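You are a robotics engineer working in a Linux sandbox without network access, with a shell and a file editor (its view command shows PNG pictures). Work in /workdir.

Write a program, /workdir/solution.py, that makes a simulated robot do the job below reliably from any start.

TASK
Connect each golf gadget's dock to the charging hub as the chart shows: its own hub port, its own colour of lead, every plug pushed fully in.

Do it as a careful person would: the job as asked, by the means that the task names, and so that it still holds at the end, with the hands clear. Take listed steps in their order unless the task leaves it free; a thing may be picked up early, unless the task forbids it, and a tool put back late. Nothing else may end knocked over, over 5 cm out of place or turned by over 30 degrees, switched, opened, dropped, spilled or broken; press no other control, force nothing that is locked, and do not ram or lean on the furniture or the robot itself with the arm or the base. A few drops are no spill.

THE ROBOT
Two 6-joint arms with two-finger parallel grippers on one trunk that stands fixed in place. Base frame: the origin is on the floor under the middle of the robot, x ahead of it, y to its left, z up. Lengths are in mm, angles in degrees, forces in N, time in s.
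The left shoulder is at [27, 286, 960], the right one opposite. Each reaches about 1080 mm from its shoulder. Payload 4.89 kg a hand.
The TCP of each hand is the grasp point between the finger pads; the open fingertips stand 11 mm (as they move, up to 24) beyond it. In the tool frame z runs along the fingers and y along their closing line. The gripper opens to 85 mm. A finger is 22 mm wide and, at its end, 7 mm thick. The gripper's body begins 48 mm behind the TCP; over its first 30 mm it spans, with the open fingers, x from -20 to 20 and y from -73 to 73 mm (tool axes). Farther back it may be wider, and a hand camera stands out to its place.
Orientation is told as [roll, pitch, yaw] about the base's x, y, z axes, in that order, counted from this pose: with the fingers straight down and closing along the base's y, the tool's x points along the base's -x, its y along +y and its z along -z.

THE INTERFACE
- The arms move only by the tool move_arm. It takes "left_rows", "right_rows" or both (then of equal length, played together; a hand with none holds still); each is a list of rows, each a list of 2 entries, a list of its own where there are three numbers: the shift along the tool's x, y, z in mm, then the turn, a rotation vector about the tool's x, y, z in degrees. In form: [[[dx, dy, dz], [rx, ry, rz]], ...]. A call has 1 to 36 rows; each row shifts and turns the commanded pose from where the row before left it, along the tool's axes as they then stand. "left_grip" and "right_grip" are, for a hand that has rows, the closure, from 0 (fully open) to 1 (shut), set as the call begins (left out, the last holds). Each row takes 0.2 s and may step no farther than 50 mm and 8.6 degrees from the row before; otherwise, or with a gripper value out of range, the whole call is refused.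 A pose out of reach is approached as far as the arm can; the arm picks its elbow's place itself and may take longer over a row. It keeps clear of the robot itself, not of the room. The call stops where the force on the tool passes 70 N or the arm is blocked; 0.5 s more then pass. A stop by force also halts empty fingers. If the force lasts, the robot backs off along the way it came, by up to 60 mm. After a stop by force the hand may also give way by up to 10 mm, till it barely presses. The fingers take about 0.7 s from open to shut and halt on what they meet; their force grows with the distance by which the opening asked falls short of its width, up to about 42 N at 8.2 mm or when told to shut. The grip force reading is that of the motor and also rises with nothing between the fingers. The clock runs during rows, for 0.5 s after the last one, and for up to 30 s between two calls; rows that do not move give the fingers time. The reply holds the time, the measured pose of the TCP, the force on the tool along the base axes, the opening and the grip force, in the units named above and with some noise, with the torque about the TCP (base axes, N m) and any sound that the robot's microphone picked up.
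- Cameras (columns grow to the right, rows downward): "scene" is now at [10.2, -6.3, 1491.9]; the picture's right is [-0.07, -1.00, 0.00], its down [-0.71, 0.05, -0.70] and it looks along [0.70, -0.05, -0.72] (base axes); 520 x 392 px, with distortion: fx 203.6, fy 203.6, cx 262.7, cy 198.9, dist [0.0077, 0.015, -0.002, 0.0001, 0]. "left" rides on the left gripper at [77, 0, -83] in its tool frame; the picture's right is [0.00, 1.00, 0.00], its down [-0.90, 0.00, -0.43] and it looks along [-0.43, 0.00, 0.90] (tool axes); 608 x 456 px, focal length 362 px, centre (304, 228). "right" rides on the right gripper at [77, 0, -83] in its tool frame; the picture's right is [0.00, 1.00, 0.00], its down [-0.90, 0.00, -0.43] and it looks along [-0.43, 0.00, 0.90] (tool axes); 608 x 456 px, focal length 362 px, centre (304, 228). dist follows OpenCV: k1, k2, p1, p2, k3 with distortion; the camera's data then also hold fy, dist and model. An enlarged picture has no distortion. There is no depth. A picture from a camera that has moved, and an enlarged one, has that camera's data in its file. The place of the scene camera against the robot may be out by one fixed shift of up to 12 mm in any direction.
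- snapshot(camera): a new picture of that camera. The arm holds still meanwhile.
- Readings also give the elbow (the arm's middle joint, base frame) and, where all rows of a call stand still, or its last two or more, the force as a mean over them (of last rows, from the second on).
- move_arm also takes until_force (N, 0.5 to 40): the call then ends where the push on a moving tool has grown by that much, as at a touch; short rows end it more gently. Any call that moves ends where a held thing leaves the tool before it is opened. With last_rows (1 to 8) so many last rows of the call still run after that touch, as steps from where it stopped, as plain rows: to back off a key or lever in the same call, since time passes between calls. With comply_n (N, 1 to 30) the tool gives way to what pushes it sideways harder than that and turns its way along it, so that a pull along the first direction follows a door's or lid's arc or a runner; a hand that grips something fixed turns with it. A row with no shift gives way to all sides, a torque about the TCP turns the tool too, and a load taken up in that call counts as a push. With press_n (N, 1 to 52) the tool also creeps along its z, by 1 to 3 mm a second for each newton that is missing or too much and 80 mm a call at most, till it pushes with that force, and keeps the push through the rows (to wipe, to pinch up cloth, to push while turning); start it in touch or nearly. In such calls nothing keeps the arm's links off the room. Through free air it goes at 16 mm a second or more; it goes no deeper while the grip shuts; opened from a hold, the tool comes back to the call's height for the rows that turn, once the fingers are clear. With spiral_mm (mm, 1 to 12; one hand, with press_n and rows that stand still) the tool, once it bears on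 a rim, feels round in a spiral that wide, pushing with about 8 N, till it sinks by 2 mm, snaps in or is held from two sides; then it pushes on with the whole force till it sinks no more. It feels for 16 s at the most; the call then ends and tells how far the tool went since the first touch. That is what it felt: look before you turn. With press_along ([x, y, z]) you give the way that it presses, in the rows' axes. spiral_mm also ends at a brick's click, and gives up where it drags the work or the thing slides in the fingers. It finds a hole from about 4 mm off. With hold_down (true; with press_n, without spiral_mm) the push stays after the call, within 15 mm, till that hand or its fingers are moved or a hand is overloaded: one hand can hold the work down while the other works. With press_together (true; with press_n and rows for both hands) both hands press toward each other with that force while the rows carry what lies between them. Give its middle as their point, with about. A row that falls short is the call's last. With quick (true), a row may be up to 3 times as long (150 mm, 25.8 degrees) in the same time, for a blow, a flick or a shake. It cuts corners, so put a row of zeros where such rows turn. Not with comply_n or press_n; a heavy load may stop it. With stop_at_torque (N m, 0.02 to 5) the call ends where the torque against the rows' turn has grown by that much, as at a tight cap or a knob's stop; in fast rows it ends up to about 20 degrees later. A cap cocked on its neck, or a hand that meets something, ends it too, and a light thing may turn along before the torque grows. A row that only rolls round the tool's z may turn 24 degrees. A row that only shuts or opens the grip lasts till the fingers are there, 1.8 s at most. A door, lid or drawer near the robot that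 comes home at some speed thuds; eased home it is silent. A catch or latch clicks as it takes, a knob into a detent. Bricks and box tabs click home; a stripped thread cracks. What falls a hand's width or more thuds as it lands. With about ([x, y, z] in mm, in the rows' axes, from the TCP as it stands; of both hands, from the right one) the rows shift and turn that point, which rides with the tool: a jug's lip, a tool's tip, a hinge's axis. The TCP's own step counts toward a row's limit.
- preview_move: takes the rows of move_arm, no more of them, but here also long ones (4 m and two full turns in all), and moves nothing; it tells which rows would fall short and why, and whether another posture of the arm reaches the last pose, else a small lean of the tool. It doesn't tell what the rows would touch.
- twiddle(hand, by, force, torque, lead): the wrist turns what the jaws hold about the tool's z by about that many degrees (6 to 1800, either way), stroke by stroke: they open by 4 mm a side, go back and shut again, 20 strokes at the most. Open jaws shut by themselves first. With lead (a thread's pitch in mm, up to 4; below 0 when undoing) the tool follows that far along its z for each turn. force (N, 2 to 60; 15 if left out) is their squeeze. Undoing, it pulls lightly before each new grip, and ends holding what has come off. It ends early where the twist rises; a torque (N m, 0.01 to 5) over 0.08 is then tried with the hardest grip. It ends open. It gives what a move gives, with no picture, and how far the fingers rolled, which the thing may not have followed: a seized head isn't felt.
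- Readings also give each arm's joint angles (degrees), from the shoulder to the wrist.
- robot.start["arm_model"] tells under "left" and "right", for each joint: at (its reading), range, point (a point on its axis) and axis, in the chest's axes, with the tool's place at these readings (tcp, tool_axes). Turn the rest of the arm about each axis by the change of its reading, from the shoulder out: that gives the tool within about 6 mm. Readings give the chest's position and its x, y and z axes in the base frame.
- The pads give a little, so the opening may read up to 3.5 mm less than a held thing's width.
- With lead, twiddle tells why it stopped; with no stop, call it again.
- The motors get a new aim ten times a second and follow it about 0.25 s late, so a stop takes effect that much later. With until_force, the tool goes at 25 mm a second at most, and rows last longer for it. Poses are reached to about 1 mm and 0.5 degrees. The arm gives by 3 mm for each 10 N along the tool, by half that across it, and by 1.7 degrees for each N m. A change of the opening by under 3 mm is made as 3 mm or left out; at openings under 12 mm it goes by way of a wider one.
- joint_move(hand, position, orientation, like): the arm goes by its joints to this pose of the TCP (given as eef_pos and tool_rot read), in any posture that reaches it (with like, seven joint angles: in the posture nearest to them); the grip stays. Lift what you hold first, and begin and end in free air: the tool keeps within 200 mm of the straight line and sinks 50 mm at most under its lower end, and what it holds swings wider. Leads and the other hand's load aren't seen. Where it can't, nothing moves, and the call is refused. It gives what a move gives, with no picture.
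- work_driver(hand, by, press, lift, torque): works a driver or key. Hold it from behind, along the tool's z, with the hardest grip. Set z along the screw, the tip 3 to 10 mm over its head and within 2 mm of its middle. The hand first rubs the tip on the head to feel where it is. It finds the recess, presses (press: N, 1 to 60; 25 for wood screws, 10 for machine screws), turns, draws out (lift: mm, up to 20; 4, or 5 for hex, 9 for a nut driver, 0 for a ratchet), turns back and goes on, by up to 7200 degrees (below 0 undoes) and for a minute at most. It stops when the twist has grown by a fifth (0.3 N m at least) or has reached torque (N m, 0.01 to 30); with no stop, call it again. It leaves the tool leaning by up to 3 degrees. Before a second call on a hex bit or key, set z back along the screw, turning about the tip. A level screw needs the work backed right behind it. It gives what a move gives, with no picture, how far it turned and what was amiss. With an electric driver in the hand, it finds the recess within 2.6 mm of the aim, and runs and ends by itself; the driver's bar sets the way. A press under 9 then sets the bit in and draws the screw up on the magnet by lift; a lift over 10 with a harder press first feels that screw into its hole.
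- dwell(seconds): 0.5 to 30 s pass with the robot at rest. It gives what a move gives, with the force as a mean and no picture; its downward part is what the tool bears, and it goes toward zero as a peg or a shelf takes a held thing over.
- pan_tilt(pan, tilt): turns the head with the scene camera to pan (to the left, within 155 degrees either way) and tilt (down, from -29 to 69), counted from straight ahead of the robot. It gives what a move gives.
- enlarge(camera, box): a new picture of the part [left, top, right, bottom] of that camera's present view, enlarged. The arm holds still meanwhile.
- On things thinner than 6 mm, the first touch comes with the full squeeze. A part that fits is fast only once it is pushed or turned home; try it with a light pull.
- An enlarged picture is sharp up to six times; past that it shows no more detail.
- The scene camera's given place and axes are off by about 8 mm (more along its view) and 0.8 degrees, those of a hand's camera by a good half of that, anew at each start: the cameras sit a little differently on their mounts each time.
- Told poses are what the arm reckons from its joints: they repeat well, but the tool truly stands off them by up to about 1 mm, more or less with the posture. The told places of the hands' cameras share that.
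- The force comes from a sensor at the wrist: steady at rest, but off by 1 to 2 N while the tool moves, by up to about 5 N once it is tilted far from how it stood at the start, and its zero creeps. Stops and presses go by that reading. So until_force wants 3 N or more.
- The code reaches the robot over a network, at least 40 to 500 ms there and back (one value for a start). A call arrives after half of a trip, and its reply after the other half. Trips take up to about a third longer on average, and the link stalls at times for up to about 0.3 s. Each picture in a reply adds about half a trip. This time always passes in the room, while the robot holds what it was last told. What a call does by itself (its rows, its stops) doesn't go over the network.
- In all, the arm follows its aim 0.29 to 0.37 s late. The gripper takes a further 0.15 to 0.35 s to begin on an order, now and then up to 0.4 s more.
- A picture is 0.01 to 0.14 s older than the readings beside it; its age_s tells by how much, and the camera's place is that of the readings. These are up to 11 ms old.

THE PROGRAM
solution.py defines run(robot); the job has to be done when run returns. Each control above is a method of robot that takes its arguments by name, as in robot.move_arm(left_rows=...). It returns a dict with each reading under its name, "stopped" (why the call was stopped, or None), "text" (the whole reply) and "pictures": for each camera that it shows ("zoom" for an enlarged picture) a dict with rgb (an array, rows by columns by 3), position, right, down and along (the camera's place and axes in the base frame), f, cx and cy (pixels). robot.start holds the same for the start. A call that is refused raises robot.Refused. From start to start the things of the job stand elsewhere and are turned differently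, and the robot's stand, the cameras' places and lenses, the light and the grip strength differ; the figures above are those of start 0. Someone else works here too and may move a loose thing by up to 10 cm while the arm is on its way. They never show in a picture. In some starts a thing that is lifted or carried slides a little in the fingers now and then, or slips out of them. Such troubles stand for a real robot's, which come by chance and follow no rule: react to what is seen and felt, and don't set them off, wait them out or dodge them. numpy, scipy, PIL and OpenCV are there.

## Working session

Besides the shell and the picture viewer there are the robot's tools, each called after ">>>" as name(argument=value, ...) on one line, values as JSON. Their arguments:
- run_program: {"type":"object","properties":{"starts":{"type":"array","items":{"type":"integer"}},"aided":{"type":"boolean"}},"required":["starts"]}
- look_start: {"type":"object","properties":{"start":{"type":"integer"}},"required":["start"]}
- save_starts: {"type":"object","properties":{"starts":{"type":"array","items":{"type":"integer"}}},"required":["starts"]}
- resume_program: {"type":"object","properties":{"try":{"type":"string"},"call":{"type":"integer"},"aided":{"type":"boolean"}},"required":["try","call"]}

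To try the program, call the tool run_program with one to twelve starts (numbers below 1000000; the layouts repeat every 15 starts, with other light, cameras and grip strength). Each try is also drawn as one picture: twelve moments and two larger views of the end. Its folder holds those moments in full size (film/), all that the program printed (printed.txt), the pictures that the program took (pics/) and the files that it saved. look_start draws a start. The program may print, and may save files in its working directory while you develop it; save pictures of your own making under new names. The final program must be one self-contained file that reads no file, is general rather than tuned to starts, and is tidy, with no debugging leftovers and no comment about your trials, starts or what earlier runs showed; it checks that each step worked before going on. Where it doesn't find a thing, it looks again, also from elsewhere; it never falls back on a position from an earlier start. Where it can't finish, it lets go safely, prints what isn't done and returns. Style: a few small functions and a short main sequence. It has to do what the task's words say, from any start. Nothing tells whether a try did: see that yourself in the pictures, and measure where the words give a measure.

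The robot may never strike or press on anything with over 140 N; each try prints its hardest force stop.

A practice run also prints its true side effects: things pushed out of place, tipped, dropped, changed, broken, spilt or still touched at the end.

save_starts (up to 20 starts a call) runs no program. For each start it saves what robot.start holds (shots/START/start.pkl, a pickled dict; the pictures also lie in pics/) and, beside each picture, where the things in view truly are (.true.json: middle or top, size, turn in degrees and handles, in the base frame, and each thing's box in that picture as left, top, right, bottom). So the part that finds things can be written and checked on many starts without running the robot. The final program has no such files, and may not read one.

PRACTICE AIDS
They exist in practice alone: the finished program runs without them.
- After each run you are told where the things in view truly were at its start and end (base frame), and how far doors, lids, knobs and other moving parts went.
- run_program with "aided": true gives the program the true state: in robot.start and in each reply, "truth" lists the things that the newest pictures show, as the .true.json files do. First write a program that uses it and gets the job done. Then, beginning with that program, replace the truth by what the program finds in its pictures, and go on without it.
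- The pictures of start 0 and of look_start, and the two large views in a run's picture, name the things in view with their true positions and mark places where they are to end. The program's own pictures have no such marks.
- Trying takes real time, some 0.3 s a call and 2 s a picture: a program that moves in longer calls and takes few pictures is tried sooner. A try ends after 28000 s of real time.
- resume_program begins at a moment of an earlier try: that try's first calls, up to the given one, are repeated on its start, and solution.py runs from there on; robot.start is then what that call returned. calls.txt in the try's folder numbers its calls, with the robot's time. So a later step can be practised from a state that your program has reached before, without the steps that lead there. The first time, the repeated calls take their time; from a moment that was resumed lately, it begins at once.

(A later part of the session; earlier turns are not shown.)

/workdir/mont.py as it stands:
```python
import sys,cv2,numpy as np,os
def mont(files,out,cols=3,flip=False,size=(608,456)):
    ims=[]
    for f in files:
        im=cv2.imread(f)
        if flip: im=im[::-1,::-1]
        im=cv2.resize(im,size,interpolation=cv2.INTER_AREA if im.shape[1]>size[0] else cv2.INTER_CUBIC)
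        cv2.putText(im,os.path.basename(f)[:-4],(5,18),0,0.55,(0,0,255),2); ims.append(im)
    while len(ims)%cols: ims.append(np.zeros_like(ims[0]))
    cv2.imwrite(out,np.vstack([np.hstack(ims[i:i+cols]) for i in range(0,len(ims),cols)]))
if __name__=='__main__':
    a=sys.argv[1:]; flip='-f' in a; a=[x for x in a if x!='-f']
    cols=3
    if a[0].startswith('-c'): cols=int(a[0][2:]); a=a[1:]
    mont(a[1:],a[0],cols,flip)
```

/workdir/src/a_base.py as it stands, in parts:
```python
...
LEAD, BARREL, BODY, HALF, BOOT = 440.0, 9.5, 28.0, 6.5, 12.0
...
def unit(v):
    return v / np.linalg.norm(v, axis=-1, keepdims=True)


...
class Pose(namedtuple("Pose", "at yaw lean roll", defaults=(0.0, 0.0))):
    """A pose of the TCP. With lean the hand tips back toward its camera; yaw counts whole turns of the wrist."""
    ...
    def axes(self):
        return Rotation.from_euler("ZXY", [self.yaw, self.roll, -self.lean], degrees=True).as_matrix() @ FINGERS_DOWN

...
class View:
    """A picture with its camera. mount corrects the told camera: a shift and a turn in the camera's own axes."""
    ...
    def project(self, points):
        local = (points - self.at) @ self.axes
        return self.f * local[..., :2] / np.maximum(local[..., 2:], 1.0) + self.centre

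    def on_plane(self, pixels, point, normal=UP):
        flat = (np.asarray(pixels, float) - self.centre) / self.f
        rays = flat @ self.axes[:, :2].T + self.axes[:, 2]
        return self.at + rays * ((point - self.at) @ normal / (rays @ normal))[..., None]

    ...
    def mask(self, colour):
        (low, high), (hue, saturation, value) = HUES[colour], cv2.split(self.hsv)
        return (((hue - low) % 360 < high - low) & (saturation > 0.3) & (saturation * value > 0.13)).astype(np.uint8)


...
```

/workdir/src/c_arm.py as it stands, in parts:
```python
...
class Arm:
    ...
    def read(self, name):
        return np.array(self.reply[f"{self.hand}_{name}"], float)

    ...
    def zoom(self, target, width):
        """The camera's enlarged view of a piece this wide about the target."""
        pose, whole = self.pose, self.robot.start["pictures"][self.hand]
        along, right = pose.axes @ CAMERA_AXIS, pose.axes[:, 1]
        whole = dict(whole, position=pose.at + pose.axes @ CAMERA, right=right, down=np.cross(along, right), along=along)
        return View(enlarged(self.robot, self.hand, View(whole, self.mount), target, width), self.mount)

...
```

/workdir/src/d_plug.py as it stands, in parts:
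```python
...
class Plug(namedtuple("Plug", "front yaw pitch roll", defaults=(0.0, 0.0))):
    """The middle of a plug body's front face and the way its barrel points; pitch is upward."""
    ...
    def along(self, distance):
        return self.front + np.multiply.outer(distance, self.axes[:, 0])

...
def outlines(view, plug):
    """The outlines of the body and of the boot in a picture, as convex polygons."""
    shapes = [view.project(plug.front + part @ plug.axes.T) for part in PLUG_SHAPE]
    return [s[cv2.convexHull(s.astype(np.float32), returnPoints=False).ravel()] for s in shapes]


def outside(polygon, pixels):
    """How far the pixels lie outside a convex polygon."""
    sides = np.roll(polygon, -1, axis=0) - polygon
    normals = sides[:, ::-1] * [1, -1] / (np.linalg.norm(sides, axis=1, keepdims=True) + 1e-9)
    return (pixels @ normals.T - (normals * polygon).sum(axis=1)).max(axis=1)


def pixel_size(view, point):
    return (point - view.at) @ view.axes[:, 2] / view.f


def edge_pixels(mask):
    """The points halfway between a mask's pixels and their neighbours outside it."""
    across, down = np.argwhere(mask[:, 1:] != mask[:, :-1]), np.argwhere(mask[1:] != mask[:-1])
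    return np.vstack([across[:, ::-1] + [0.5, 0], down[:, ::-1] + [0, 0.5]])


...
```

```bash
cd /workdir; for s in 0 2; do echo "--- $s"; grep -vE "^  #" runs/010_start$s/debug.txt | cut -c1-200; done; grep -h STOP runs/010_start*/debug.txt | cut -c1-220 | head -20
```

```text
--- 0
[739.4, 43.6, 742.3] -0.2 [-2.9, 2.3, -4.2, -0.1, -0.2, 0.2]
[740.7, 44.0, 740.3] -0.0 [-2.4, 0.6, -2.3, 0.0, 0.2, -0.0]
== red 2 0
 choices [(3, [-99.0, 238.0, 7.0], 163, 1.5, True), (2, [-84.0, 282.0, 7.0], 163, 1.5, True)]
 take left [661.7, 324.5, 769.4] [162.9, 10.0, 0.0] 0
   hover [639.5, 331.4, 743.9] [162.1, 0.6, -1.1] 1.0
      truth [657.0, 326.0, 746.0] 162.0 90 mine [654.2, 326.6, 743.8] 162.1
   inspect red [1.0, -0.6, -0.5, -0.6, -0.3] 0.9
      truth [657.0, 325.0, 747.0] 163.0 90 mine [654.8, 326.1, 745.4] 162.5
 far [-70.0, 340.0, 6.5] 89.8
   inspect red [-2.1, 0.6, 0.4, 0.3, -0.4] 0.8
      truth [700.0, 45.0, 764.0] 0.0 90 mine [703.7, 44.4, 762.3] -0.1
   touch gap 5.8
   press gap -2.0 True [1.9, 0.2, -2.2]
== red 5 0
 choices [(5, [-78.0, 279.0, 6.0], 72, 1.5, True)]
 take left [659.3, 313.4, 769.8] [71.5, 20.0, 0.0] 0
   hover [667.6, 338.6, 744.1] [71.8, 0.2, -0.8] 1.0
      truth [662.0, 321.0, 746.0] 72.0 90 mine [662.8, 323.9, 744.1] 71.8
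   inspect red [0.8, 0.5, -0.2, -0.2, -1.2] 0.8
      truth [662.0, 322.0, 747.0] 72.0 90 mine [663.3, 323.5, 745.4] 71.7
   inspect red [1.5, -0.3, -1.3, 1.0, 1.2] 0.9
      truth [786.0, 213.0, 818.0] 0.0 91 mine [789.1, 213.3, 817.2] -0.1
   touch gap 3.8
   press gap 3.8 False [-3.8, 0.2, -0.1]
   press gap 3.8 False [-3.7, 0.1, 0.2]
   press gap 0.2 False [-0.2, 0.1, -1.4]
 FAILED
== red 5 1
 choices []
== red 5 2
 choices [(18, [51.0, 164.0, 6.0], 28, 1.5, True)]
 take left [782.3, 203.3, 770.0] [28.2, 20.0, 0.0] 0
   hover [803.5, 211.4, 746.2] [21.7, -7.3, 2.5] 0.9
      truth [789.0, 206.0, 746.0] 21.0 90 mine [789.3, 205.7, 748.2] 21.7
== red 5 3
 choices []
real 328.3 cpu 11.9
--- 2
[740.0, 45.2, 741.3] -0.1 [-4.0, 1.5, 2.0, 0.4, 0.0, 0.4]
[740.5, 43.9, 740.4] -0.0 [-0.6, -1.0, -3.2, -0.3, -0.3, 0.3]
== red 2 0
 choices [(15, [5.0, 263.0, 6.0], 179, 1.5, True), (104, [6.0, 310.0, 6.0], 179, 5.0, True)]
 take left [751.6, 308.7, 768.1] [-168.9, 10.0, 0.0] 0
   hover [727.8, 306.0, 741.9] [178.5, 1.0, -0.2] 1.0
      truth [746.0, 306.0, 746.0] 178.0 90 mine [743.3, 305.6, 741.6] 178.5
== red 2 1
 choices [(78, [5.0, 263.0, 6.0], 179, 5.0, True), (101, [6.0, 310.0, 6.0], 179, 5.0, True)]
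 take left [751.3, 309.1, 771.8] [-168.6, 10.0, 0.0] 0
   hover [727.9, 306.1, 742.2] [178.5, 0.6, -0.4] 1.0
      truth [746.0, 306.0, 746.0] 178.0 90 mine [743.4, 305.7, 742.0] 178.5
   inspect red [1.7, 1.5, 1.5, 2.4, -0.3] 0.8
      truth [746.0, 306.0, 747.0] -170.0 90 mine [743.5, 305.0, 741.8] -169.2
 far [-30.0, 230.0, 6.5] 80.0
   inspect red [-0.7, -0.2, 0.7, 0.0, 1.2] 0.8
      truth [700.0, 43.0, 765.0] 0.0 89 mine [703.9, 44.9, 761.6] -0.1
   touch gap 4.8
   press gap -2.4 True [2.3, -0.2, -2.1]
== red 5 0
 choices [(10, [-76.0, 186.0, 6.0], 63, 1.5, True)]
 take left [659.6, 222.5, 768.7] [62.9, 20.0, 0.0] 0
   hover [670.5, 244.6, 743.7] [62.4, 0.9, -2.5] 1.0
      truth [663.0, 228.0, 746.0] 63.0 90 mine [663.4, 230.9, 743.4] 62.4
   inspect red [0.5, 1.2, -0.1, 0.7, -1.0] 0.8
      truth [663.0, 228.0, 747.0] 63.0 90 mine [663.8, 231.0, 744.8] 62.3
   inspect red [0.7, 0.7, -1.1, 1.6, -0.3] 0.8
      truth [785.0, 213.0, 817.0] 0.0 91 mine [788.3, 214.4, 815.8] -0.1
   touch gap 3.2
   press gap -4.9 True [4.9, 0.4, -3.1]
== yellow 3 0
 choices [(2, [-46.0, -520.0, 8.0], 152, 1.5, True), (2, [-22.0, -480.0, 6.0], 151, 1.5, True)]
 take right [698.0, -477.0, 769.6] [152.2, 10.0, 0.0] 0
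   hover [681.1, -469.1, 746.7] [149.7, -8.0, -2.9] 1.0
      truth [693.0, -476.0, 746.0] 150.0 90 mine [694.4, -476.8, 748.8] 149.7
   inspect yellow [2.1, 0.3, 1.1, -0.2, 0.9] 0.7
      truth [693.0, -477.0, 747.0] 150.0 90 mine [694.6, -477.3, 748.8] 149.8
 far [-110.0, -270.0, 6.5] -100.0
   inspect yellow [-1.4, -0.2, 5.9, 0.1, 9.7] 0.6
      truth [704.0, 1.0, 757.0] 0.0 89 mine [704.8, 1.5, 760.5] 0.0
   touch gap 8.8
   spiral gap 8.6
 FAILED
== yellow 3 1
 choices [(4, [-110.0, -241.0, 6.0], 303, 1.5, True), (39, [-47.0, -49.0, 10.0], 5, 1.5, True)]
 take right [626.6, -190.5, 768.3] [-56.7, 10.0, 0.0] 0
   hover [637.6, -208.3, 744.0] [302.0, -3.8, -1.9] 1.0
      truth [629.0, -195.0, 747.0] -58.0 89 mine [629.4, -195.1, 745.0] -58.0
   inspect yellow [-1.1, -0.2, -0.0, -0.2, -6.6] 0.9
      truth [629.0, -194.0, 747.0] -58.0 89 mine [629.4, -194.9, 745.3] -58.0
 far [-110.0, -280.0, 6.5] -99.6
   inspect yellow [-3.3, -0.2, 6.3, -1.0, 13.3] 0.6
      truth [705.0, 3.0, 760.0] 0.0 96 mine [704.5, 2.6, 760.4] 0.1
   touch gap 12.1
   spiral gap 8.9
 FAILED
== yellow 3 2
 choices [(5, [-124.0, -230.0, 6.0], 284, 1.5, True), (46, [-47.0, -45.0, 6.0], 4, 1.5, True)]
 take right [613.8, -179.5, 768.0] [-75.6, 10.0, 0.0] 0
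   hover [618.9, -200.4, 744.3] [283.6, -1.9, -3.6] 1.0
      truth [615.0, -185.0, 746.0] -53.0 90 mine [615.3, -185.4, 744.8] -76.4
   inspect yellow [2.4, 0.0, -2.8, 0.5, -1.9] 0.9
      truth [615.0, -185.0, 747.0] 104.0 90 mine [615.0, -185.5, 745.5] -76.3
 far [-110.0, -280.0, 6.5] -99.6
   inspect yellow [-2.8, -0.3, 6.1, 0.2, 8.5] 0.7
      truth [702.0, 2.0, 763.0] -90.0 92 mine [704.8, 1.9, 760.2] -0.1
   touch gap 9.0
   spiral gap 5.3
   press gap 4.2 False [-4.2, -0.1, 3.6]
   press gap 3.1 False [-3.1, -0.1, 3.2]
   press gap -4.6 True [4.6, 0.0, 0.0]
== yellow 9 0
 choices [(8, [-106.0, -252.0, 6.0], 288, 1.5, True)]
 take right [630.1, -197.9, 769.1] [-71.5, 20.0, 0.0] 0
   hover [638.0, -221.9, 743.8] [287.5, -3.4, -1.9] 1.0
      truth [633.0, -206.0, 747.0] -73.0 88 mine [633.4, -207.1, 744.7] -72.5
   inspect yellow [-0.1, -0.1, -0.4, 0.4, -4.7] 0.9
      truth [633.0, -206.0, 747.0] -73.0 89 mine [633.5, -207.0, 745.3] -72.7
   inspect yellow [-0.1, 0.1, -0.4, 0.4, 1.7] 0.8
      truth [788.0, -137.0, 816.0] 0.0 94 mine [788.9, -136.5, 816.0] 0.2
   touch gap 5.8
   press gap 2.5 False [-2.5, -1.7, -1.3]
   press gap -1.8 True [1.8, -1.3, -1.5]
== blue 4 0
 choices [(15, [-79.0, 342.0, 7.0], 197, 1.5, True), (4, [-66.0, 297.0, 7.0], 197, 1.5, True)]
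 take left [680.4, 344.2, 768.5] [-162.5, 10.0, 0.0] 0
   hover [658.3, 335.7, 742.6] [197.0, 0.1, -0.6] 1.0
      truth [676.0, 341.0, 746.0] -163.0 90 mine [673.1, 340.2, 742.6] -163.0
   inspect blue [0.5, 0.3, -0.3, 0.7, 0.0] 0.8
      truth [675.0, 341.0, 747.0] -163.0 90 mine [673.2, 340.5, 744.6] -163.0
 far [-70.0, 260.0, 6.5] 89.9
   inspect blue [-0.0, 4.9, 2.9, 8.1, 7.4] 0.6
      truth [702.0, -38.0, 764.0] 0.0 90 mine [704.4, -38.2, 761.9] -0.1
 FAILED
== blue 4 1
 choices [(31, [-97.0, 174.0, 7.0], 70, 5.0, True), (88, [-50.0, -85.0, 6.0], 333, 5.0, True)]
 take left [641.6, 213.8, 772.1] [70.5, 10.0, 0.0] 0
   hover [647.8, 234.5, 742.6] [70.7, -0.4, 4.4] 1.0
      truth [643.0, 216.0, 747.0] -51.0 87 mine [642.7, 219.9, 742.7] 70.7
   inspect blue [0.4, 1.5, 1.3, 0.8, -3.7] 0.8
      truth [642.0, 217.0, 748.0] -36.0 87 mine [642.2, 220.0, 742.9] 71.1
 far [-70.0, 260.0, 6.5] 89.9
   inspect blue [-1.3, -0.1, 0.3, 0.3, 0.1] 0.8
      truth [701.0, -40.0, 764.0] 163.0 90 mine [704.3, -38.8, 761.8] 0.1
   touch gap 5.7
   press gap -0.1 False [0.2, 0.3, -1.7]
   press gap -2.5 True [2.6, 0.3, -1.7]
== blue 7 0
 choices [(6, [-91.0, 221.0, 7.0], 66, 1.5, True)]
 take left [645.8, 257.6, 770.0] [65.6, 20.0, 0.0] 0
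   hover [655.5, 279.8, 743.9] [66.4, -2.4, -0.4] 0.9
      truth [649.0, 263.0, 746.0] -114.0 90 mine [649.3, 265.6, 744.6] 66.4
   inspect blue [1.0, 1.3, -0.2, 1.1, -0.9] 0.8
      truth [649.0, 263.0, 747.0] -114.0 90 mine [649.8, 266.0, 744.9] 66.2
   inspect blue [-22.9, -1.4, 15.8, -2.1, -1.1] 0.5
      truth [785.0, 30.0, 818.0] -180.0 91 mine [788.8, 31.4, 816.1] -0.1
 FAILED
== blue 7 1
 choices []
== blue 7 2
 choices []
== blue 7 3
 choices []
real 1119.5 cpu 25.4
  #51 t=126 l 15 l_force=6 [714.9, 43.7, 780.9] [0.3, -10.2, -0.2] F [0.6, 0.9, -3.1] w 12.8 STOP stopped in row 10 (left hand): the force on the tool changed ["stopped in row 10 (left hand): the force on the tool change
  #73 t=171 l 16 l_force=6 [794.3, 212.6, 840.0] [0.3, -19.9, -0.2] F [-0.9, 1.7, -0.6] w 12.8 STOP stopped in row 14 (left hand): the force on the tool changed ["stopped in row 14 (left hand): the force on the tool chan
  #115 t=237 l 7 l_force=8 [781.6, 202.7, 776.4] [-0.2, -20.4, 21.7] F [0.3, 2.7, 1.1] w 27.1 STOP stopped in row 7 (left hand): the force on the tool changed  ["stopped in row 7 (left hand): the force on the tool change
  #38 t=68 l 7 l_force=8 [747.8, 305.9, 764.9] [-0.3, -10.3, -169.0] F [0.6, -0.3, 1.9] w 26.8 STOP stopped in row 7 (left hand): the force on the tool changed  ["stopped in row 7 (left hand): the force on the tool chang
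  #63 t=148 l 16 l_force=6 [714.9, 44.1, 781.5] [0.0, -9.0, -0.1] F [0.7, -0.1, -2.4] w 12.7 STOP stopped in row 11 (left hand): the force on the tool changed ["stopped in row 11 (left hand): the force on the tool change
  #85 t=192 l 16 l_force=6 [795.9, 212.8, 835.6] [-0.2, -20.9, 0.2] F [-0.3, 3.6, -4.5] w 12.7 STOP stopped in row 13 (left hand): the force on the tool changed ["stopped in row 13 (left hand): the force on the tool chan
  #111 t=273 r 15 l_force=6 [714.1, 1.6, 776.8] [-0.1, 0.4, 0.0] F [-0.7, -0.8, -0.7] w 12.7 STOP stopped in row 8 (right hand): the force on the tool changed ["stopped in row 8 (right hand): the force on the tool change
  #134 t=361 r 15 l_force=6 [714.1, 2.7, 776.2] [-0.1, -2.9, -0.1] F [-0.4, -0.4, 0.7] w 12.7 STOP stopped in row 5 (right hand): the force on the tool changed ["stopped in row 5 (right hand): the force on the tool chang
  #135 t=378 r 3 press_n=12 iral_mm=5 [717.3, 0.7, 783.4] [3.1, -3.2, 0.0] F [-1.4, -0.6, 0.4] w 12.7 STOP stopped in row 3 (right hand): it sank and bears again, or i ['the right tool went since the first touch: [3.4, -
  #158 t=451 r 16 l_force=6 [714.1, 2.1, 779.2] [0.0, -3.4, -0.1] F [0.1, -0.5, -0.4] w 12.7 STOP stopped in row 9 (right hand): the force on the tool changed ["stopped in row 9 (right hand): the force on the tool change
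  #159 t=460 r 3 press_n=12 iral_mm=5 [718.1, 2.1, 783.8] [0.4, -2.3, 0.0] F [-1.2, 0.8, 0.3] w 12.7 STOP stopped in row 3 (right hand): it sank and bears again, or i ['the right tool went since the first touch: [3.9, -0
  #164 t=470 r 2 l_force=15 [728.6, 1.8, 785.0] [0.2, -1.3, 0.0] F [-3.0, -1.0, 2.6] w 26.8 STOP stopped in row 1 (right hand): the force on the tool changed ["stopped in row 1 (right hand): the force on the tool changed
  #184 t=508 r 15 l_force=6 [793.9, -138.7, 834.9] [-0.2, -23.0, 0.1] F [-1.1, -4.1, -2.5] w 12.7 STOP stopped in row 9 (right hand): the force on the tool changed ["stopped in row 9 (right hand): the force on the tool c
  #188 t=517 r 2 l_force=15 [805.7, -137.5, 851.2] [-0.1, -22.1, 0.0] F [-0.3, -1.2, -0.1] w 26.8 STOP stopped in row 2 (right hand): the force on the tool changed ["stopped in row 2 (right hand): the force on the tool c
  #232 t=663 l 15 l_force=6 [714.1, -40.1, 780.7] [0.3, -13.6, -0.5] F [-0.4, 0.9, -1.7] w 12.7 STOP stopped in row 9 (left hand): the force on the tool changed  ["stopped in row 9 (left hand): the force on the tool chan
  #236 t=672 l 2 l_force=15 [723.7, -40.4, 792.7] [-0.1, -12.3, 0.0] F [-3.9, 1.4, 1.6] w 26.8 STOP stopped in row 1 (left hand): the force on the tool changed  ["stopped in row 1 (left hand): the force on the tool chang
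  #50 t=134 l 15 l_force=6 [712.2, 44.1, 784.6] [-0.1, -6.8, -0.6] F [0.7, -1.5, -2.2] w 12.7 STOP stopped in row 10 (left hand): the force on the tool changed ["stopped in row 10 (left hand): the force on the tool chang
  #55 t=146 l 2 l_force=15 [726.8, 44.0, 791.8] [0.2, -6.2, -0.1] F [-4.8, 1.3, 1.9] w 26.7 STOP stopped in row 1 (left hand): the force on the tool changed  ["stopped in row 1 (left hand): the force on the tool changed 
  #65 t=165 l 7 l_force=8 [623.3, 311.2, 765.9] [-0.1, -20.4, 68.3] F [1.7, 0.7, 2.0] w 26.7 STOP stopped in row 7 (left hand): the force on the tool changed  ["stopped in row 7 (left hand): the force on the tool changed
  #74 t=188 l 16 l_force=6 [797.3, 212.9, 834.5] [0.2, -22.7, -0.4] F [0.5, 2.4, 0.8] w 12.7 STOP stopped in row 9 (left hand): the force on the tool changed  ["stopped in row 9 (left hand): the force on the tool changed
```

```bash
cd /workdir && ls runs/010_start2/pics/*zoom.png | tr '\n' ' '; python3 - <<'E'
import re,glob,sys
sys.path.insert(0,'.')
from mont import mont
import json
fs=[]
for s in (0,2,5,9):
    z=[f for f in sorted(glob.glob(f'runs/010_start{s}/pics/*zoom.png')) if json.load(open(f[:-3]+'json'))['position'][2]>1400][1:]
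    fs+=z[:6]
mont(fs[:12],'v/m1.png',4,size=(420,316))
E
```

```text
runs/010_start2/pics/004_zoom.png runs/010_start2/pics/043_zoom.png runs/010_start2/pics/058_zoom.png runs/010_start2/pics/066_zoom.png runs/010_start2/pics/071_zoom.png runs/010_start2/pics/075_zoom.png runs/010_start2/pics/090_zoom.png runs/010_start2/pics/098_zoom.png runs/010_start2/pics/102_zoom.png runs/010_start2/pics/112_zoom.png runs/010_start2/pics/117_zoom.png runs/010_start2/pics/124_zoom.png runs/010_start2/pics/128_zoom.png runs/010_start2/pics/132_zoom.png runs/010_start2/pics/146_zoom.png runs/010_start2/pics/152_zoom.png runs/010_start2/pics/156_zoom.png runs/010_start2/pics/160_zoom.png runs/010_start2/pics/173_zoom.png runs/010_start2/pics/179_zoom.png runs/010_start2/pics/183_zoom.png runs/010_start2/pics/187_zoom.png runs/010_start2/pics/204_zoom.png runs/010_start2/pics/211_zoom.png runs/010_start2/pics/215_zoom.png runs/010_start2/pics/225_zoom.png runs/010_start2/pics/230_zoom.png runs/010_start2/pics/237_zoom.png runs/010_start2/pics/242_zoom.png runs/010_start2/pics/245_zoom.png runs/010_start2/pics/254_zoom.png runs/010_start2/pics/260_zoom.png runs/010_start2/pics/264_zoom.png runs/010_start2/pics/267_zoom.png runs/010_start2/pics/282_zoom.png runs/010_start2/pics/287_zoom.png runs/010_start2/pics/291_zoom.png 
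```

View /workdir/v/m1.png

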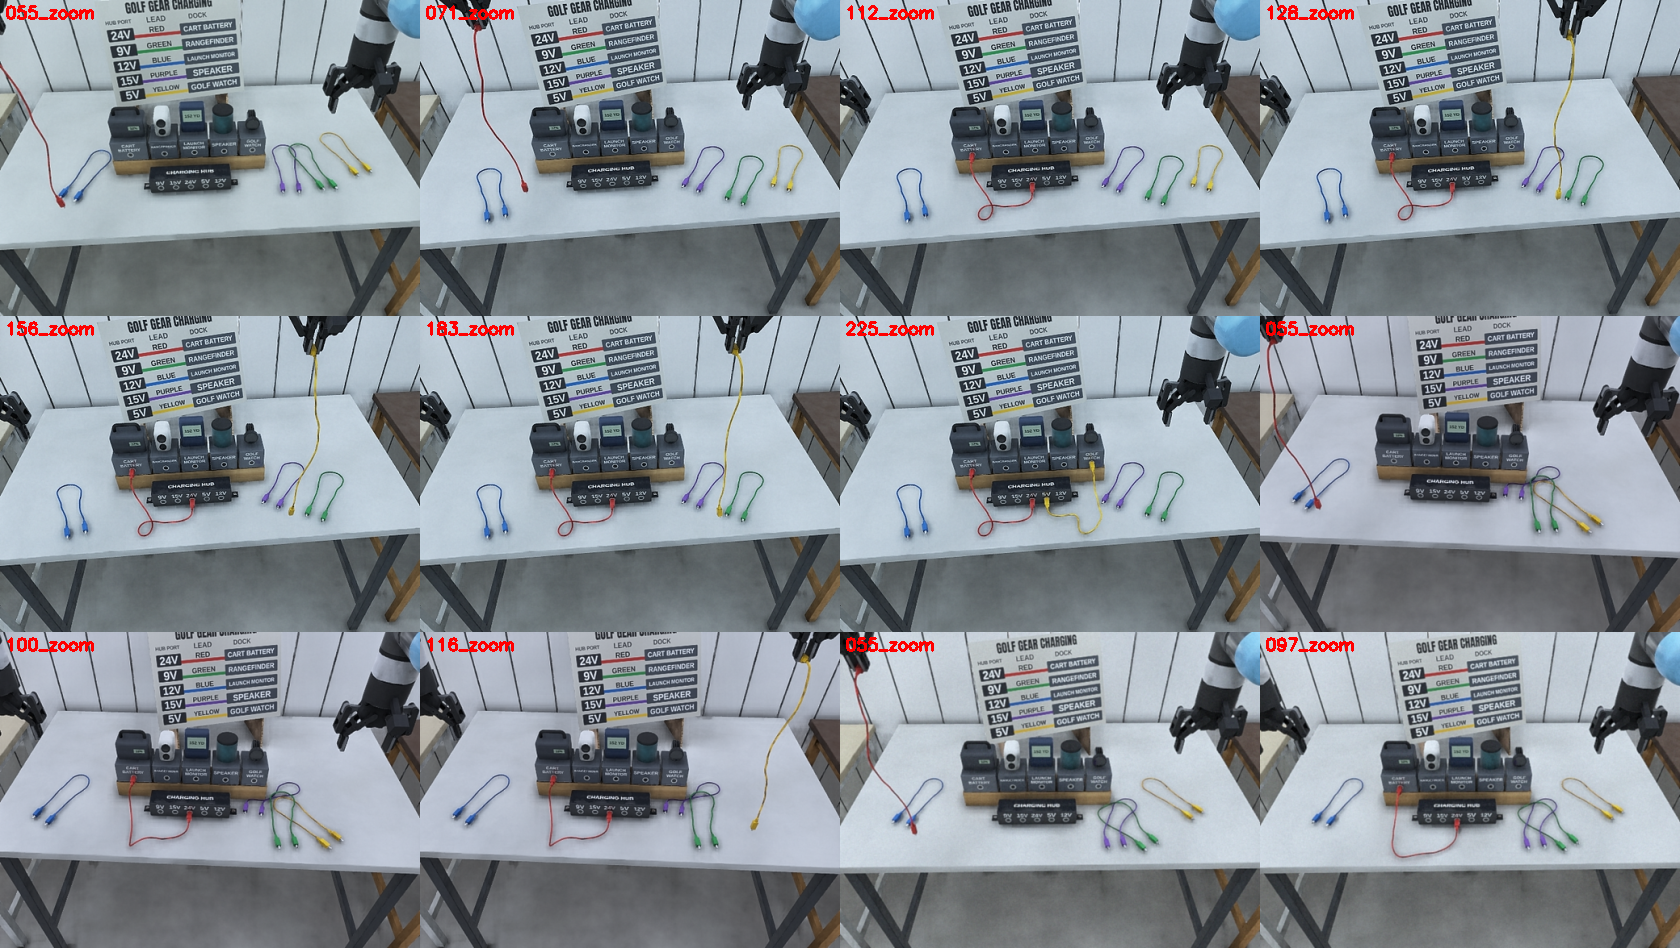

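```bash
cd /workdir && cat > notes.py <<'E'
import pickle,glob,json,sys
exec(''.join(open(f).read() for f in sorted(glob.glob('/workdir/src/[a-z]_*.py'))))
np.set_printoptions(suppress=True,linewidth=200,precision=2)
def load(run):
    out=[]
    with open(run+'/notes.pkl','rb') as f:
        while True:
            try: n=pickle.load(f)
            except EOFError: break
            v=View(dict(n['pic'],rgb=cv2.imdecode(n['png'],1))); v.at,v.axes=n['at'],n['axes']
            n['view']=v; n['plug']=Plug(*n['plug']); n['pose']=Pose(*n['pose']); n['run']=run; out.append(n)
    return out
def draw(n,plug=None,mask=None):
    v=n['view']; im=v.rgb.copy()
    if mask is not None:
        for e in edge_pixels(mask).astype(int): im[e[1],e[0]]=(255,0,255)
    for o in outlines(v,plug or n['plug']): cv2.polylines(im,[o.round().astype(np.int32)],True,(0,255,255),1)
    im=np.ascontiguousarray(im[::-1,::-1,::-1]); cv2.putText(im,f"{n['run'][-9:]} #{n['n']}",(5,22),0,0.7,(0,0,255),2)
    return im
def sheet(ims,out,cols=4,size=(420,315)):
    ims=[cv2.resize(i,size,interpolation=cv2.INTER_AREA) for i in ims]
    while len(ims)%cols: ims.append(ims[0]*0)
    cv2.imwrite(out,np.vstack([np.hstack(ims[i:i+cols]) for i in range(0,len(ims),cols)]))
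E
python3 - <<'E'
exec(open('notes.py').read())
N=load('runs/010_start2')
print([(i,n['n'],n['kind'][0],n['colour'][0]) for i,n in enumerate(N)])
sel=[1,2,3,6,7,8,9,len(N)-8,len(N)-1]
sheet([draw(N[i],mask=N[i]['view'].mask(N[i]['colour'])) for i in sel],'v/m1.png',3,(560,420))
E
sed -n '/== red 5 0/,/FAILED/p' runs/010_start0/debug.txt | tail -14 | cut -c1-150
```

```text
[(0, 33, 'h', 'r'), (1, 45, 'h', 'r'), (2, 52, 'i', 'r'), (3, 59, 'i', 'r'), (4, 71, 'h', 'r'), (5, 78, 'i', 'r'), (6, 81, 'i', 'r'), (7, 94, 'h', 'y'), (8, 101, 'i', 'y'), (9, 107, 'i', 'y'), (10, 120, 'h', 'y'), (11, 125, 'i', 'y'), (12, 131, 'i', 'y'), (13, 143, 'h', 'y'), (14, 148, 'i', 'y'), (15, 154, 'i', 'y'), (16, 170, 'h', 'y'), (17, 177, 'i', 'y'), (18, 180, 'i', 'y'), (19, 194, 'h', 'b'), (20, 201, 'i', 'b'), (21, 208, 'i', 'b'), (22, 216, 'h', 'b'), (23, 222, 'i', 'b'), (24, 228, 'i', 'b'), (25, 242, 'h', 'b'), (26, 247, 'i', 'b'), (27, 250, 'i', 'b')]
   inspect red [1.5, -0.3, -1.3, 1.0, 1.2] 0.9
      truth [786.0, 213.0, 818.0] 0.0 91 mine [789.1, 213.3, 817.2] -0.1
  #70 t=165 l 1  [783.7, 212.3, 839.9] [-0.1, -19.8, 0.0] F [-0.8, 2.0, -0.8] w 12.8  
  #71 t=166 l 1  [784.7, 212.3, 840.1] [-0.1, -19.8, -0.5] F [-0.3, 1.4, -0.2] w 12.8  
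  #72 t=167 l 1  [784.0, 212.4, 840.8] [0.3, -20.3, -0.2] F [-0.6, 2.0, -0.7] w 12.8  
  #73 t=171 l 16 l_force=6 [794.3, 212.6, 840.0] [0.3, -19.9, -0.2] F [-0.9, 1.7, -0.6] w 12.8 STOP stopped in row 14 (left hand): the force on the to
   touch gap 3.8
  #74 t=173 l 6 press_n=22 [794.6, 212.6, 840.4] [0.3, -19.1, -0.2] F [-20.9, 2.3, 3.7] w 12.8  
   press gap 3.8 False [-3.8, 0.2, -0.1]
  #75 t=175 l 6 press_n=34 [794.9, 212.4, 841.0] [0.4, -18.5, -0.2] F [-33.6, 4.1, 5.9] w 12.8  
   press gap 3.8 False [-3.7, 0.1, 0.2]
  #76 t=177 l 6 press_n=48 [798.7, 212.4, 839.6] [0.5, -17.9, -0.2] F [-41.4, 5.6, 4.2] w 12.8  
   press gap 0.2 False [-0.2, 0.1, -1.4]
 FAILED
```

View /workdir/v/m1.png

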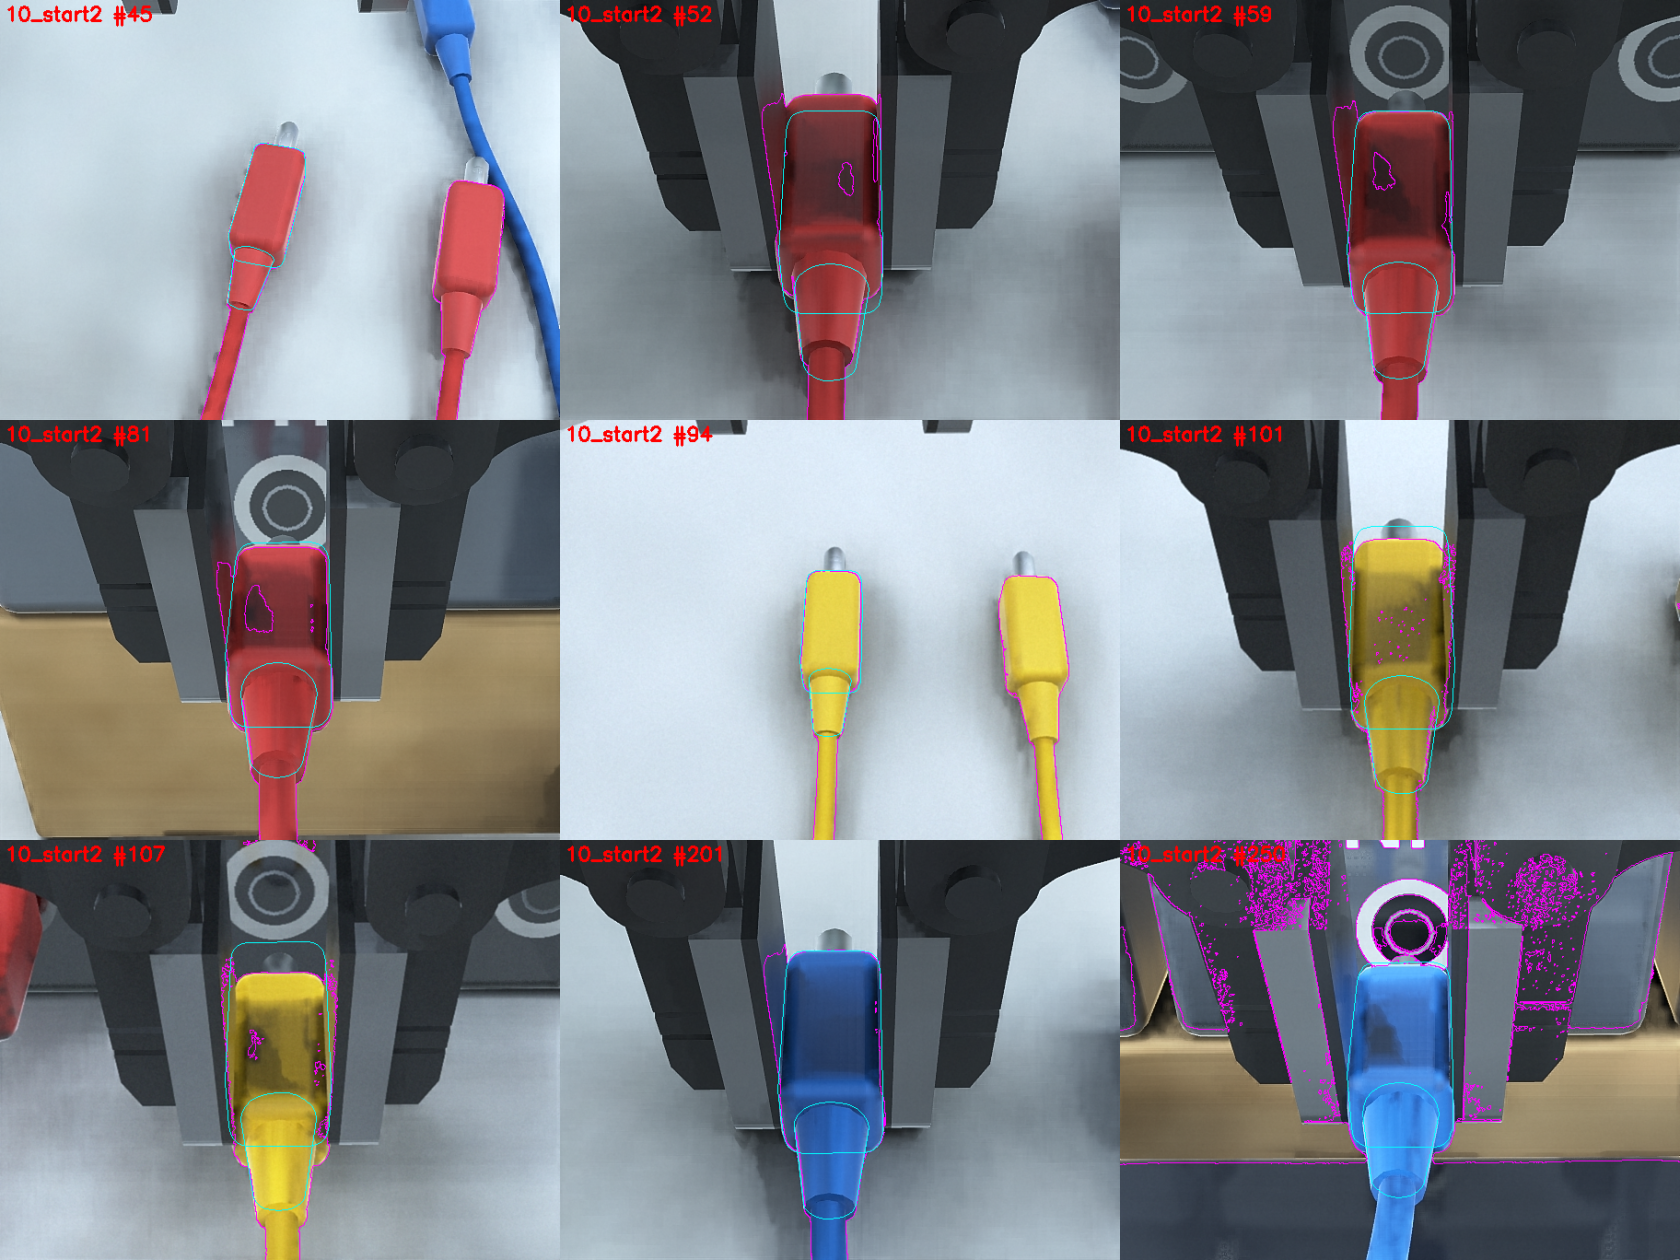

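```bash
cd /workdir && cat > t_shape.py <<'E'
exec(open('notes.py').read())
N=[n for r in sorted(glob.glob('runs/010_start*')) for n in load(r) if n['kind']=='hover']
def shape(p):
    L,H,e,r1,r2,B=p[:6]
    octant = unit(np.array([v for v in product(range(4), repeat=3) if any(v)], float))
    corner = [L/2-e,H-e,H-e]+e*octant
    body=np.vstack([corner*s for s in product((-1,1),repeat=3)])-[L/2,0,0]
    a=np.linspace(0,2*np.pi,24,endpoint=False)
    return body,np.array([(x,r*np.cos(t),r*np.sin(t)) for x,r in ((-L,r1),(-L-B,r2)) for t in a])
D=[]
for n in N:
    t=min(n['truth'],key=lambda t:np.linalg.norm(n['plug'].middle-t['centre']))
    if abs(t['tilt']-90)>0.5 or t['centre'][2]>746.5: continue
    v=n['view']; E=edge_pixels(v.mask(n['colour'])); p=n['plug']
    sz=pixel_size(v,p.middle)
    d=np.minimum(*(outside(o,E) for o in outlines(v,p)))*sz
    cord=np.linalg.norm(E-v.project(p.along(-BODY-BOOT-6)),axis=1)*sz<7.5
    E=E[(abs(d)<1.5)&~cord][::4]
    f=v.on_plane(v.project(p.middle),np.array([0,0,746.5]))
    D.append((v,E,f+14*p.axes[:,0]*[1,1,0],p.yaw,sz,t,n))
print(len(D))
def res1(p,d,x):
    v,E,f,yaw,sz=d[:5]
    pl=Plug(f+[x[0],x[1],0],yaw+x[2])
    return np.minimum(*(outside(o,E) for o in outlines(v,pl)))*sz
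X=[np.zeros(3) for d in D]
def total(p):
    global PLUG_SHAPE
    PLUG_SHAPE=shape(np.r_[p,13]); out=[]
    for k,d in enumerate(D):
        r=least_squares(lambda x:res1(p,d,x),X[k],loss='soft_l1',f_scale=0.2,max_nfev=8); X[k]=r.x; out.append(res1(p,d,r.x))
    return np.concatenate(out)
r=least_squares(total,[28,6.5,2.5,4.7,3.1],loss='soft_l1',f_scale=0.2,diff_step=0.01,max_nfev=10)
print(r.x,np.median(abs(r.fun)))
total(r.x)
for d,x in zip(D,X):
    pl=Plug(d[2]+[x[0],x[1],0],d[3]+x[2]); print(d[6]['run'][-3:],d[6]['colour'],(np.array(d[5]['centre'])-pl.front)@pl.axes,round(np.median(res1(r.x,d,x)),2),round(np.median(abs(res1(r.x,d,x))),2))
E
time python3 t_shape.py
```

```text
20
[27.87  6.45  3.09  4.69  2.89] 0.07201310364072577
rt0 red [-16.9   -0.19  -0.5 ] 0.01 0.03
rt0 red [-16.87  -0.15  -0.5 ] 0.01 0.05
rt0 red [-16.54   0.04  -0.5 ] -0.05 0.12
rt2 red [-15.52   0.38  -0.5 ] -0.02 0.06
rt2 red [-15.63   0.21  -0.5 ] -0.04 0.09
rt2 red [-16.2  -1.   -0.5] 0.0 0.06
rt2 yellow [-14.98  -0.27  -0.5 ] 0.0 0.05
rt2 yellow [-14.91  -0.22  -0.5 ] 0.0 0.06
rt2 blue [-16.26   0.24  -0.5 ] -0.02 0.05
rt2 blue [-16.59  -0.81  -0.5 ] 0.01 0.06
rt5 red [-14.73   0.6   -0.5 ] -0.0 0.06
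rt5 yellow [-15.53   0.46  -0.5 ] -0.0 0.1
rt5 yellow [-14.66   0.79  -0.5 ] 0.03 0.09
rt5 yellow [-14.65   0.74  -0.5 ] 0.05 0.1
rt5 yellow [-15.06  -0.25  -0.5 ] 0.09 0.11
rt5 yellow [-15.55   0.42  -0.5 ] -0.01 0.09
rt9 red [-15.15  -0.17  -0.5 ] -0.02 0.08
rt9 red [-13.94   1.39  -0.5 ] -0.02 0.06
rt9 yellow [-14.82   0.53  -0.5 ] -0.02 0.08
rt9 blue [-13.71  -0.32  -0.5 ] -0.04 0.08
real	0m15.461s
user	0m15.384s
sys	0m0.145s
```

```bash
cd /workdir && for s in 5 9; do echo "--- $s"; grep -vE "^  #" runs/010_start$s/debug.txt | cut -c1-130 | grep -v truth | tail -32; done; grep -h "since the first" runs/010_start*/debug.txt | sed 's/.*\[.the right/the right/' | cut -c1-400 | head -3
```

```text
--- 5
   hover [632.4, 333.3, 742.6] [68.0, -1.2, 1.2] 1.0
   inspect red [-0.1, 0.2, -0.3, 0.8, -2.4] 0.8
   inspect red [-3.0, -0.0, 1.7, 0.1, -0.5] 0.8
   touch gap 6.6
   press gap 3.7 False [-3.6, 0.6, -0.8]
   press gap -0.4 True [0.4, 0.6, -0.6]
== yellow 3 0
 choices [(6, [-82.0, -368.0, 5.0], 217, 1.5, True), (5, [-55.0, -405.0, 7.0], 219, 1.5, True)]
 take right [687.4, -357.5, 769.7] [-140.6, 10.0, 0.0] 0
   hover [670.6, -370.3, 741.8] [216.9, -6.3, -4.1] 0.9
   inspect yellow [7.6, -3.1, -6.3, -4.7, 7.2] 0.8
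 far [-70.0, -380.0, 6.5] -90.2
   inspect yellow [-6.7, 2.1, 5.9, -0.1, -6.8] 0.8
   touch gap 6.4
   press gap -1.9 True [1.9, 0.4, -1.2]
== yellow 9 0
 choices [(75, [-97.0, -313.0, 5.0], 298, 5.0, True)]
 take right [636.9, -259.7, 771.5] [-62.0, 20.0, 0.0] 0
   hover [647.3, -279.9, 746.6] [299.2, 0.3, -5.8] 0.9
== yellow 9 1
 choices [(148, [-97.0, -313.0, 5.0], 298, 5.0, True)]
 take right [636.8, -259.7, 771.4] [-62.4, 20.0, 0.0] 0
   hover [647.0, -279.6, 746.6] [299.0, -3.1, -2.3] 1.0
== yellow 9 2
 choices [(201, [-97.0, -313.0, 5.0], 299, 5.0, True)]
 take right [636.7, -259.9, 771.6] [-61.2, 20.0, 0.0] 0
   hover [647.2, -279.6, 746.6] [299.2, -1.4, -5.2] 0.9
== yellow 9 3
 choices [(268, [-97.0, -312.0, 5.0], 297, 5.0, True)]
 take right [636.7, -259.4, 771.4] [-62.9, 20.0, 0.0] 0
   hover [646.8, -278.9, 746.5] [299.0, -5.4, 0.9] 0.9
real 478.6 cpu 13.1
--- 9
   hover [715.1, -295.9, 746.2] [291.9, -5.2, -24.4] 1.0
== yellow 9 1
 choices [(159, [-23.0, -321.0, 7.0], 296, 5.0, True)]
 take right [711.7, -269.2, 772.4] [-64.2, 20.0, 0.0] 0
   hover [721.8, -290.5, 745.8] [296.6, -6.0, 5.2] 1.0
   inspect yellow [-1.6, 0.1, -2.6, -0.8, -8.6] 0.8
   inspect yellow [3.3, 0.5, -1.1, 0.4, 1.8] 0.8
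   touch gap 2.0
   press gap -3.4 True [3.4, -1.5, -0.7]
== blue 4 0
 choices [(0, [15.0, 375.0, 6.0], 163, 1.5, True), (3, [29.0, 420.0, 5.0], 164, 1.5, True)]
 take left [762.1, 416.3, 767.1] [162.6, 10.0, 0.0] 0
   hover [740.2, 423.1, 742.2] [164.0, -0.1, 1.5] 1.0
   inspect blue [1.6, 0.4, -0.8, 1.2, -0.7] 0.8
 far [-70.0, 260.0, 6.5] 89.8
   inspect blue [0.3, -0.9, 0.1, 0.7, 0.2] 0.8
   touch gap 5.9
   press gap -1.8 True [1.9, 0.5, -1.8]
== blue 7 0
 choices [(12, [-80.0, 205.0, 8.0], 74, 1.5, True)]
 take left [658.4, 238.6, 769.3] [74.2, 20.0, 0.0] 0
   hover [665.5, 263.7, 742.4] [75.2, -5.3, 1.2] 1.0
   inspect blue [1.0, 0.2, -0.5, 3.2, -4.0] 0.7
   inspect blue [-41.6, 0.3, 20.2, 2.7, -8.2] 0.6
 FAILED
== blue 7 1
 choices []
== blue 7 2
 choices []
== blue 7 3
 choices []
real 750.9 cpu 19.4
the right tool went since the first touch: [0.0, -2.4, 5.0]']
the right tool went since the first touch: [3.4, -1.9, 7.6]', 'stopped in row 3 (right hand): it sank and bears again, or is held from two sides; the commanded pose is now the measured one']
the right tool went since the first touch: [3.9, -0.1, 4.3]', 'stopped in row 3 (right hand): it sank and bears again, or is held from two sides; the commanded pose is now the measured one']
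```

```bash
cd /workdir && sed -n '/== yellow 9 0/,/== yellow 9 1/p' runs/010_start5/debug.txt | cut -c1-150 | sed -n 5,22p; python3 - <<'E'
exec(open('notes.py').read())
N=load('runs/010_start5'); M=load('runs/010_start9')
H=[n for n in M if n['kind']=='hover' and n['colour']=='yellow']
I=[n for n in N if n['kind']=='inspect' and n['colour']=='yellow']
sheet([draw(n,mask=n['view'].mask(n['colour'])) for n in (N[-1],H[1],I[0])],'v/m1.png',3,(500,375))
E
```

```text
 take right [636.9, -259.7, 771.5] [-62.0, 20.0, 0.0] 0
  #106 t=293 r 15 ht_grip=0.68 [637.0, -260.6, 851.8] [-0.1, -20.2, -61.7] F [1.0, -1.1, -0.8] w 26.7  
  #107 enlarge {'camera': 'right', 'box': [175, 67, 427, 256]}
   hover [647.3, -279.9, 746.6] [299.2, 0.3, -5.8] 0.9
      truth [641.0, -267.0, 746.0] -60.0 90 mine [639.7, -266.4, 746.5] -60.8
  #108 t=295 r 3  [635.3, -259.3, 796.2] [0.0, -20.2, -61.0] F [1.1, -0.6, -0.9] w 26.7  
  #109 t=297 r 1  [636.1, -259.7, 791.9] [0.2, -19.7, -60.6] F [0.7, -0.8, -0.6] w 26.7  
  #110 t=298 r 1  [636.0, -259.2, 790.9] [0.0, -20.1, -61.0] F [1.2, -0.3, -1.0] w 26.7  
  #111 t=299 r 1  [635.0, -258.5, 791.8] [0.0, -20.1, -61.0] F [1.1, -0.5, -0.9] w 26.7  
  #112 t=302 r 7 l_force=8 [635.7, -259.4, 779.1] [0.0, -20.1, -60.5] F [0.9, -1.3, 0.1] w 26.7 STOP stopped in row 7 (right hand): the force on the t
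  #113 t=303 r 3 ht_grip=0.68 [635.7, -259.3, 779.2] [0.0, -20.1, -60.5] F [1.0, -1.5, 0.1] w 26.7  
  #114 t=306 r 2 l_force=15 [635.2, -259.3, 829.1] [0.0, -20.1, -60.5] F [0.9, -0.4, -1.0] w 26.7  
  #115 t=310 r 16 ht_grip=0.0 [660.1, -326.7, 1059.6] [-0.1, 0.3, 0.0] F [0.5, 0.3, 0.1] w 85.2  
== yellow 9 1
```

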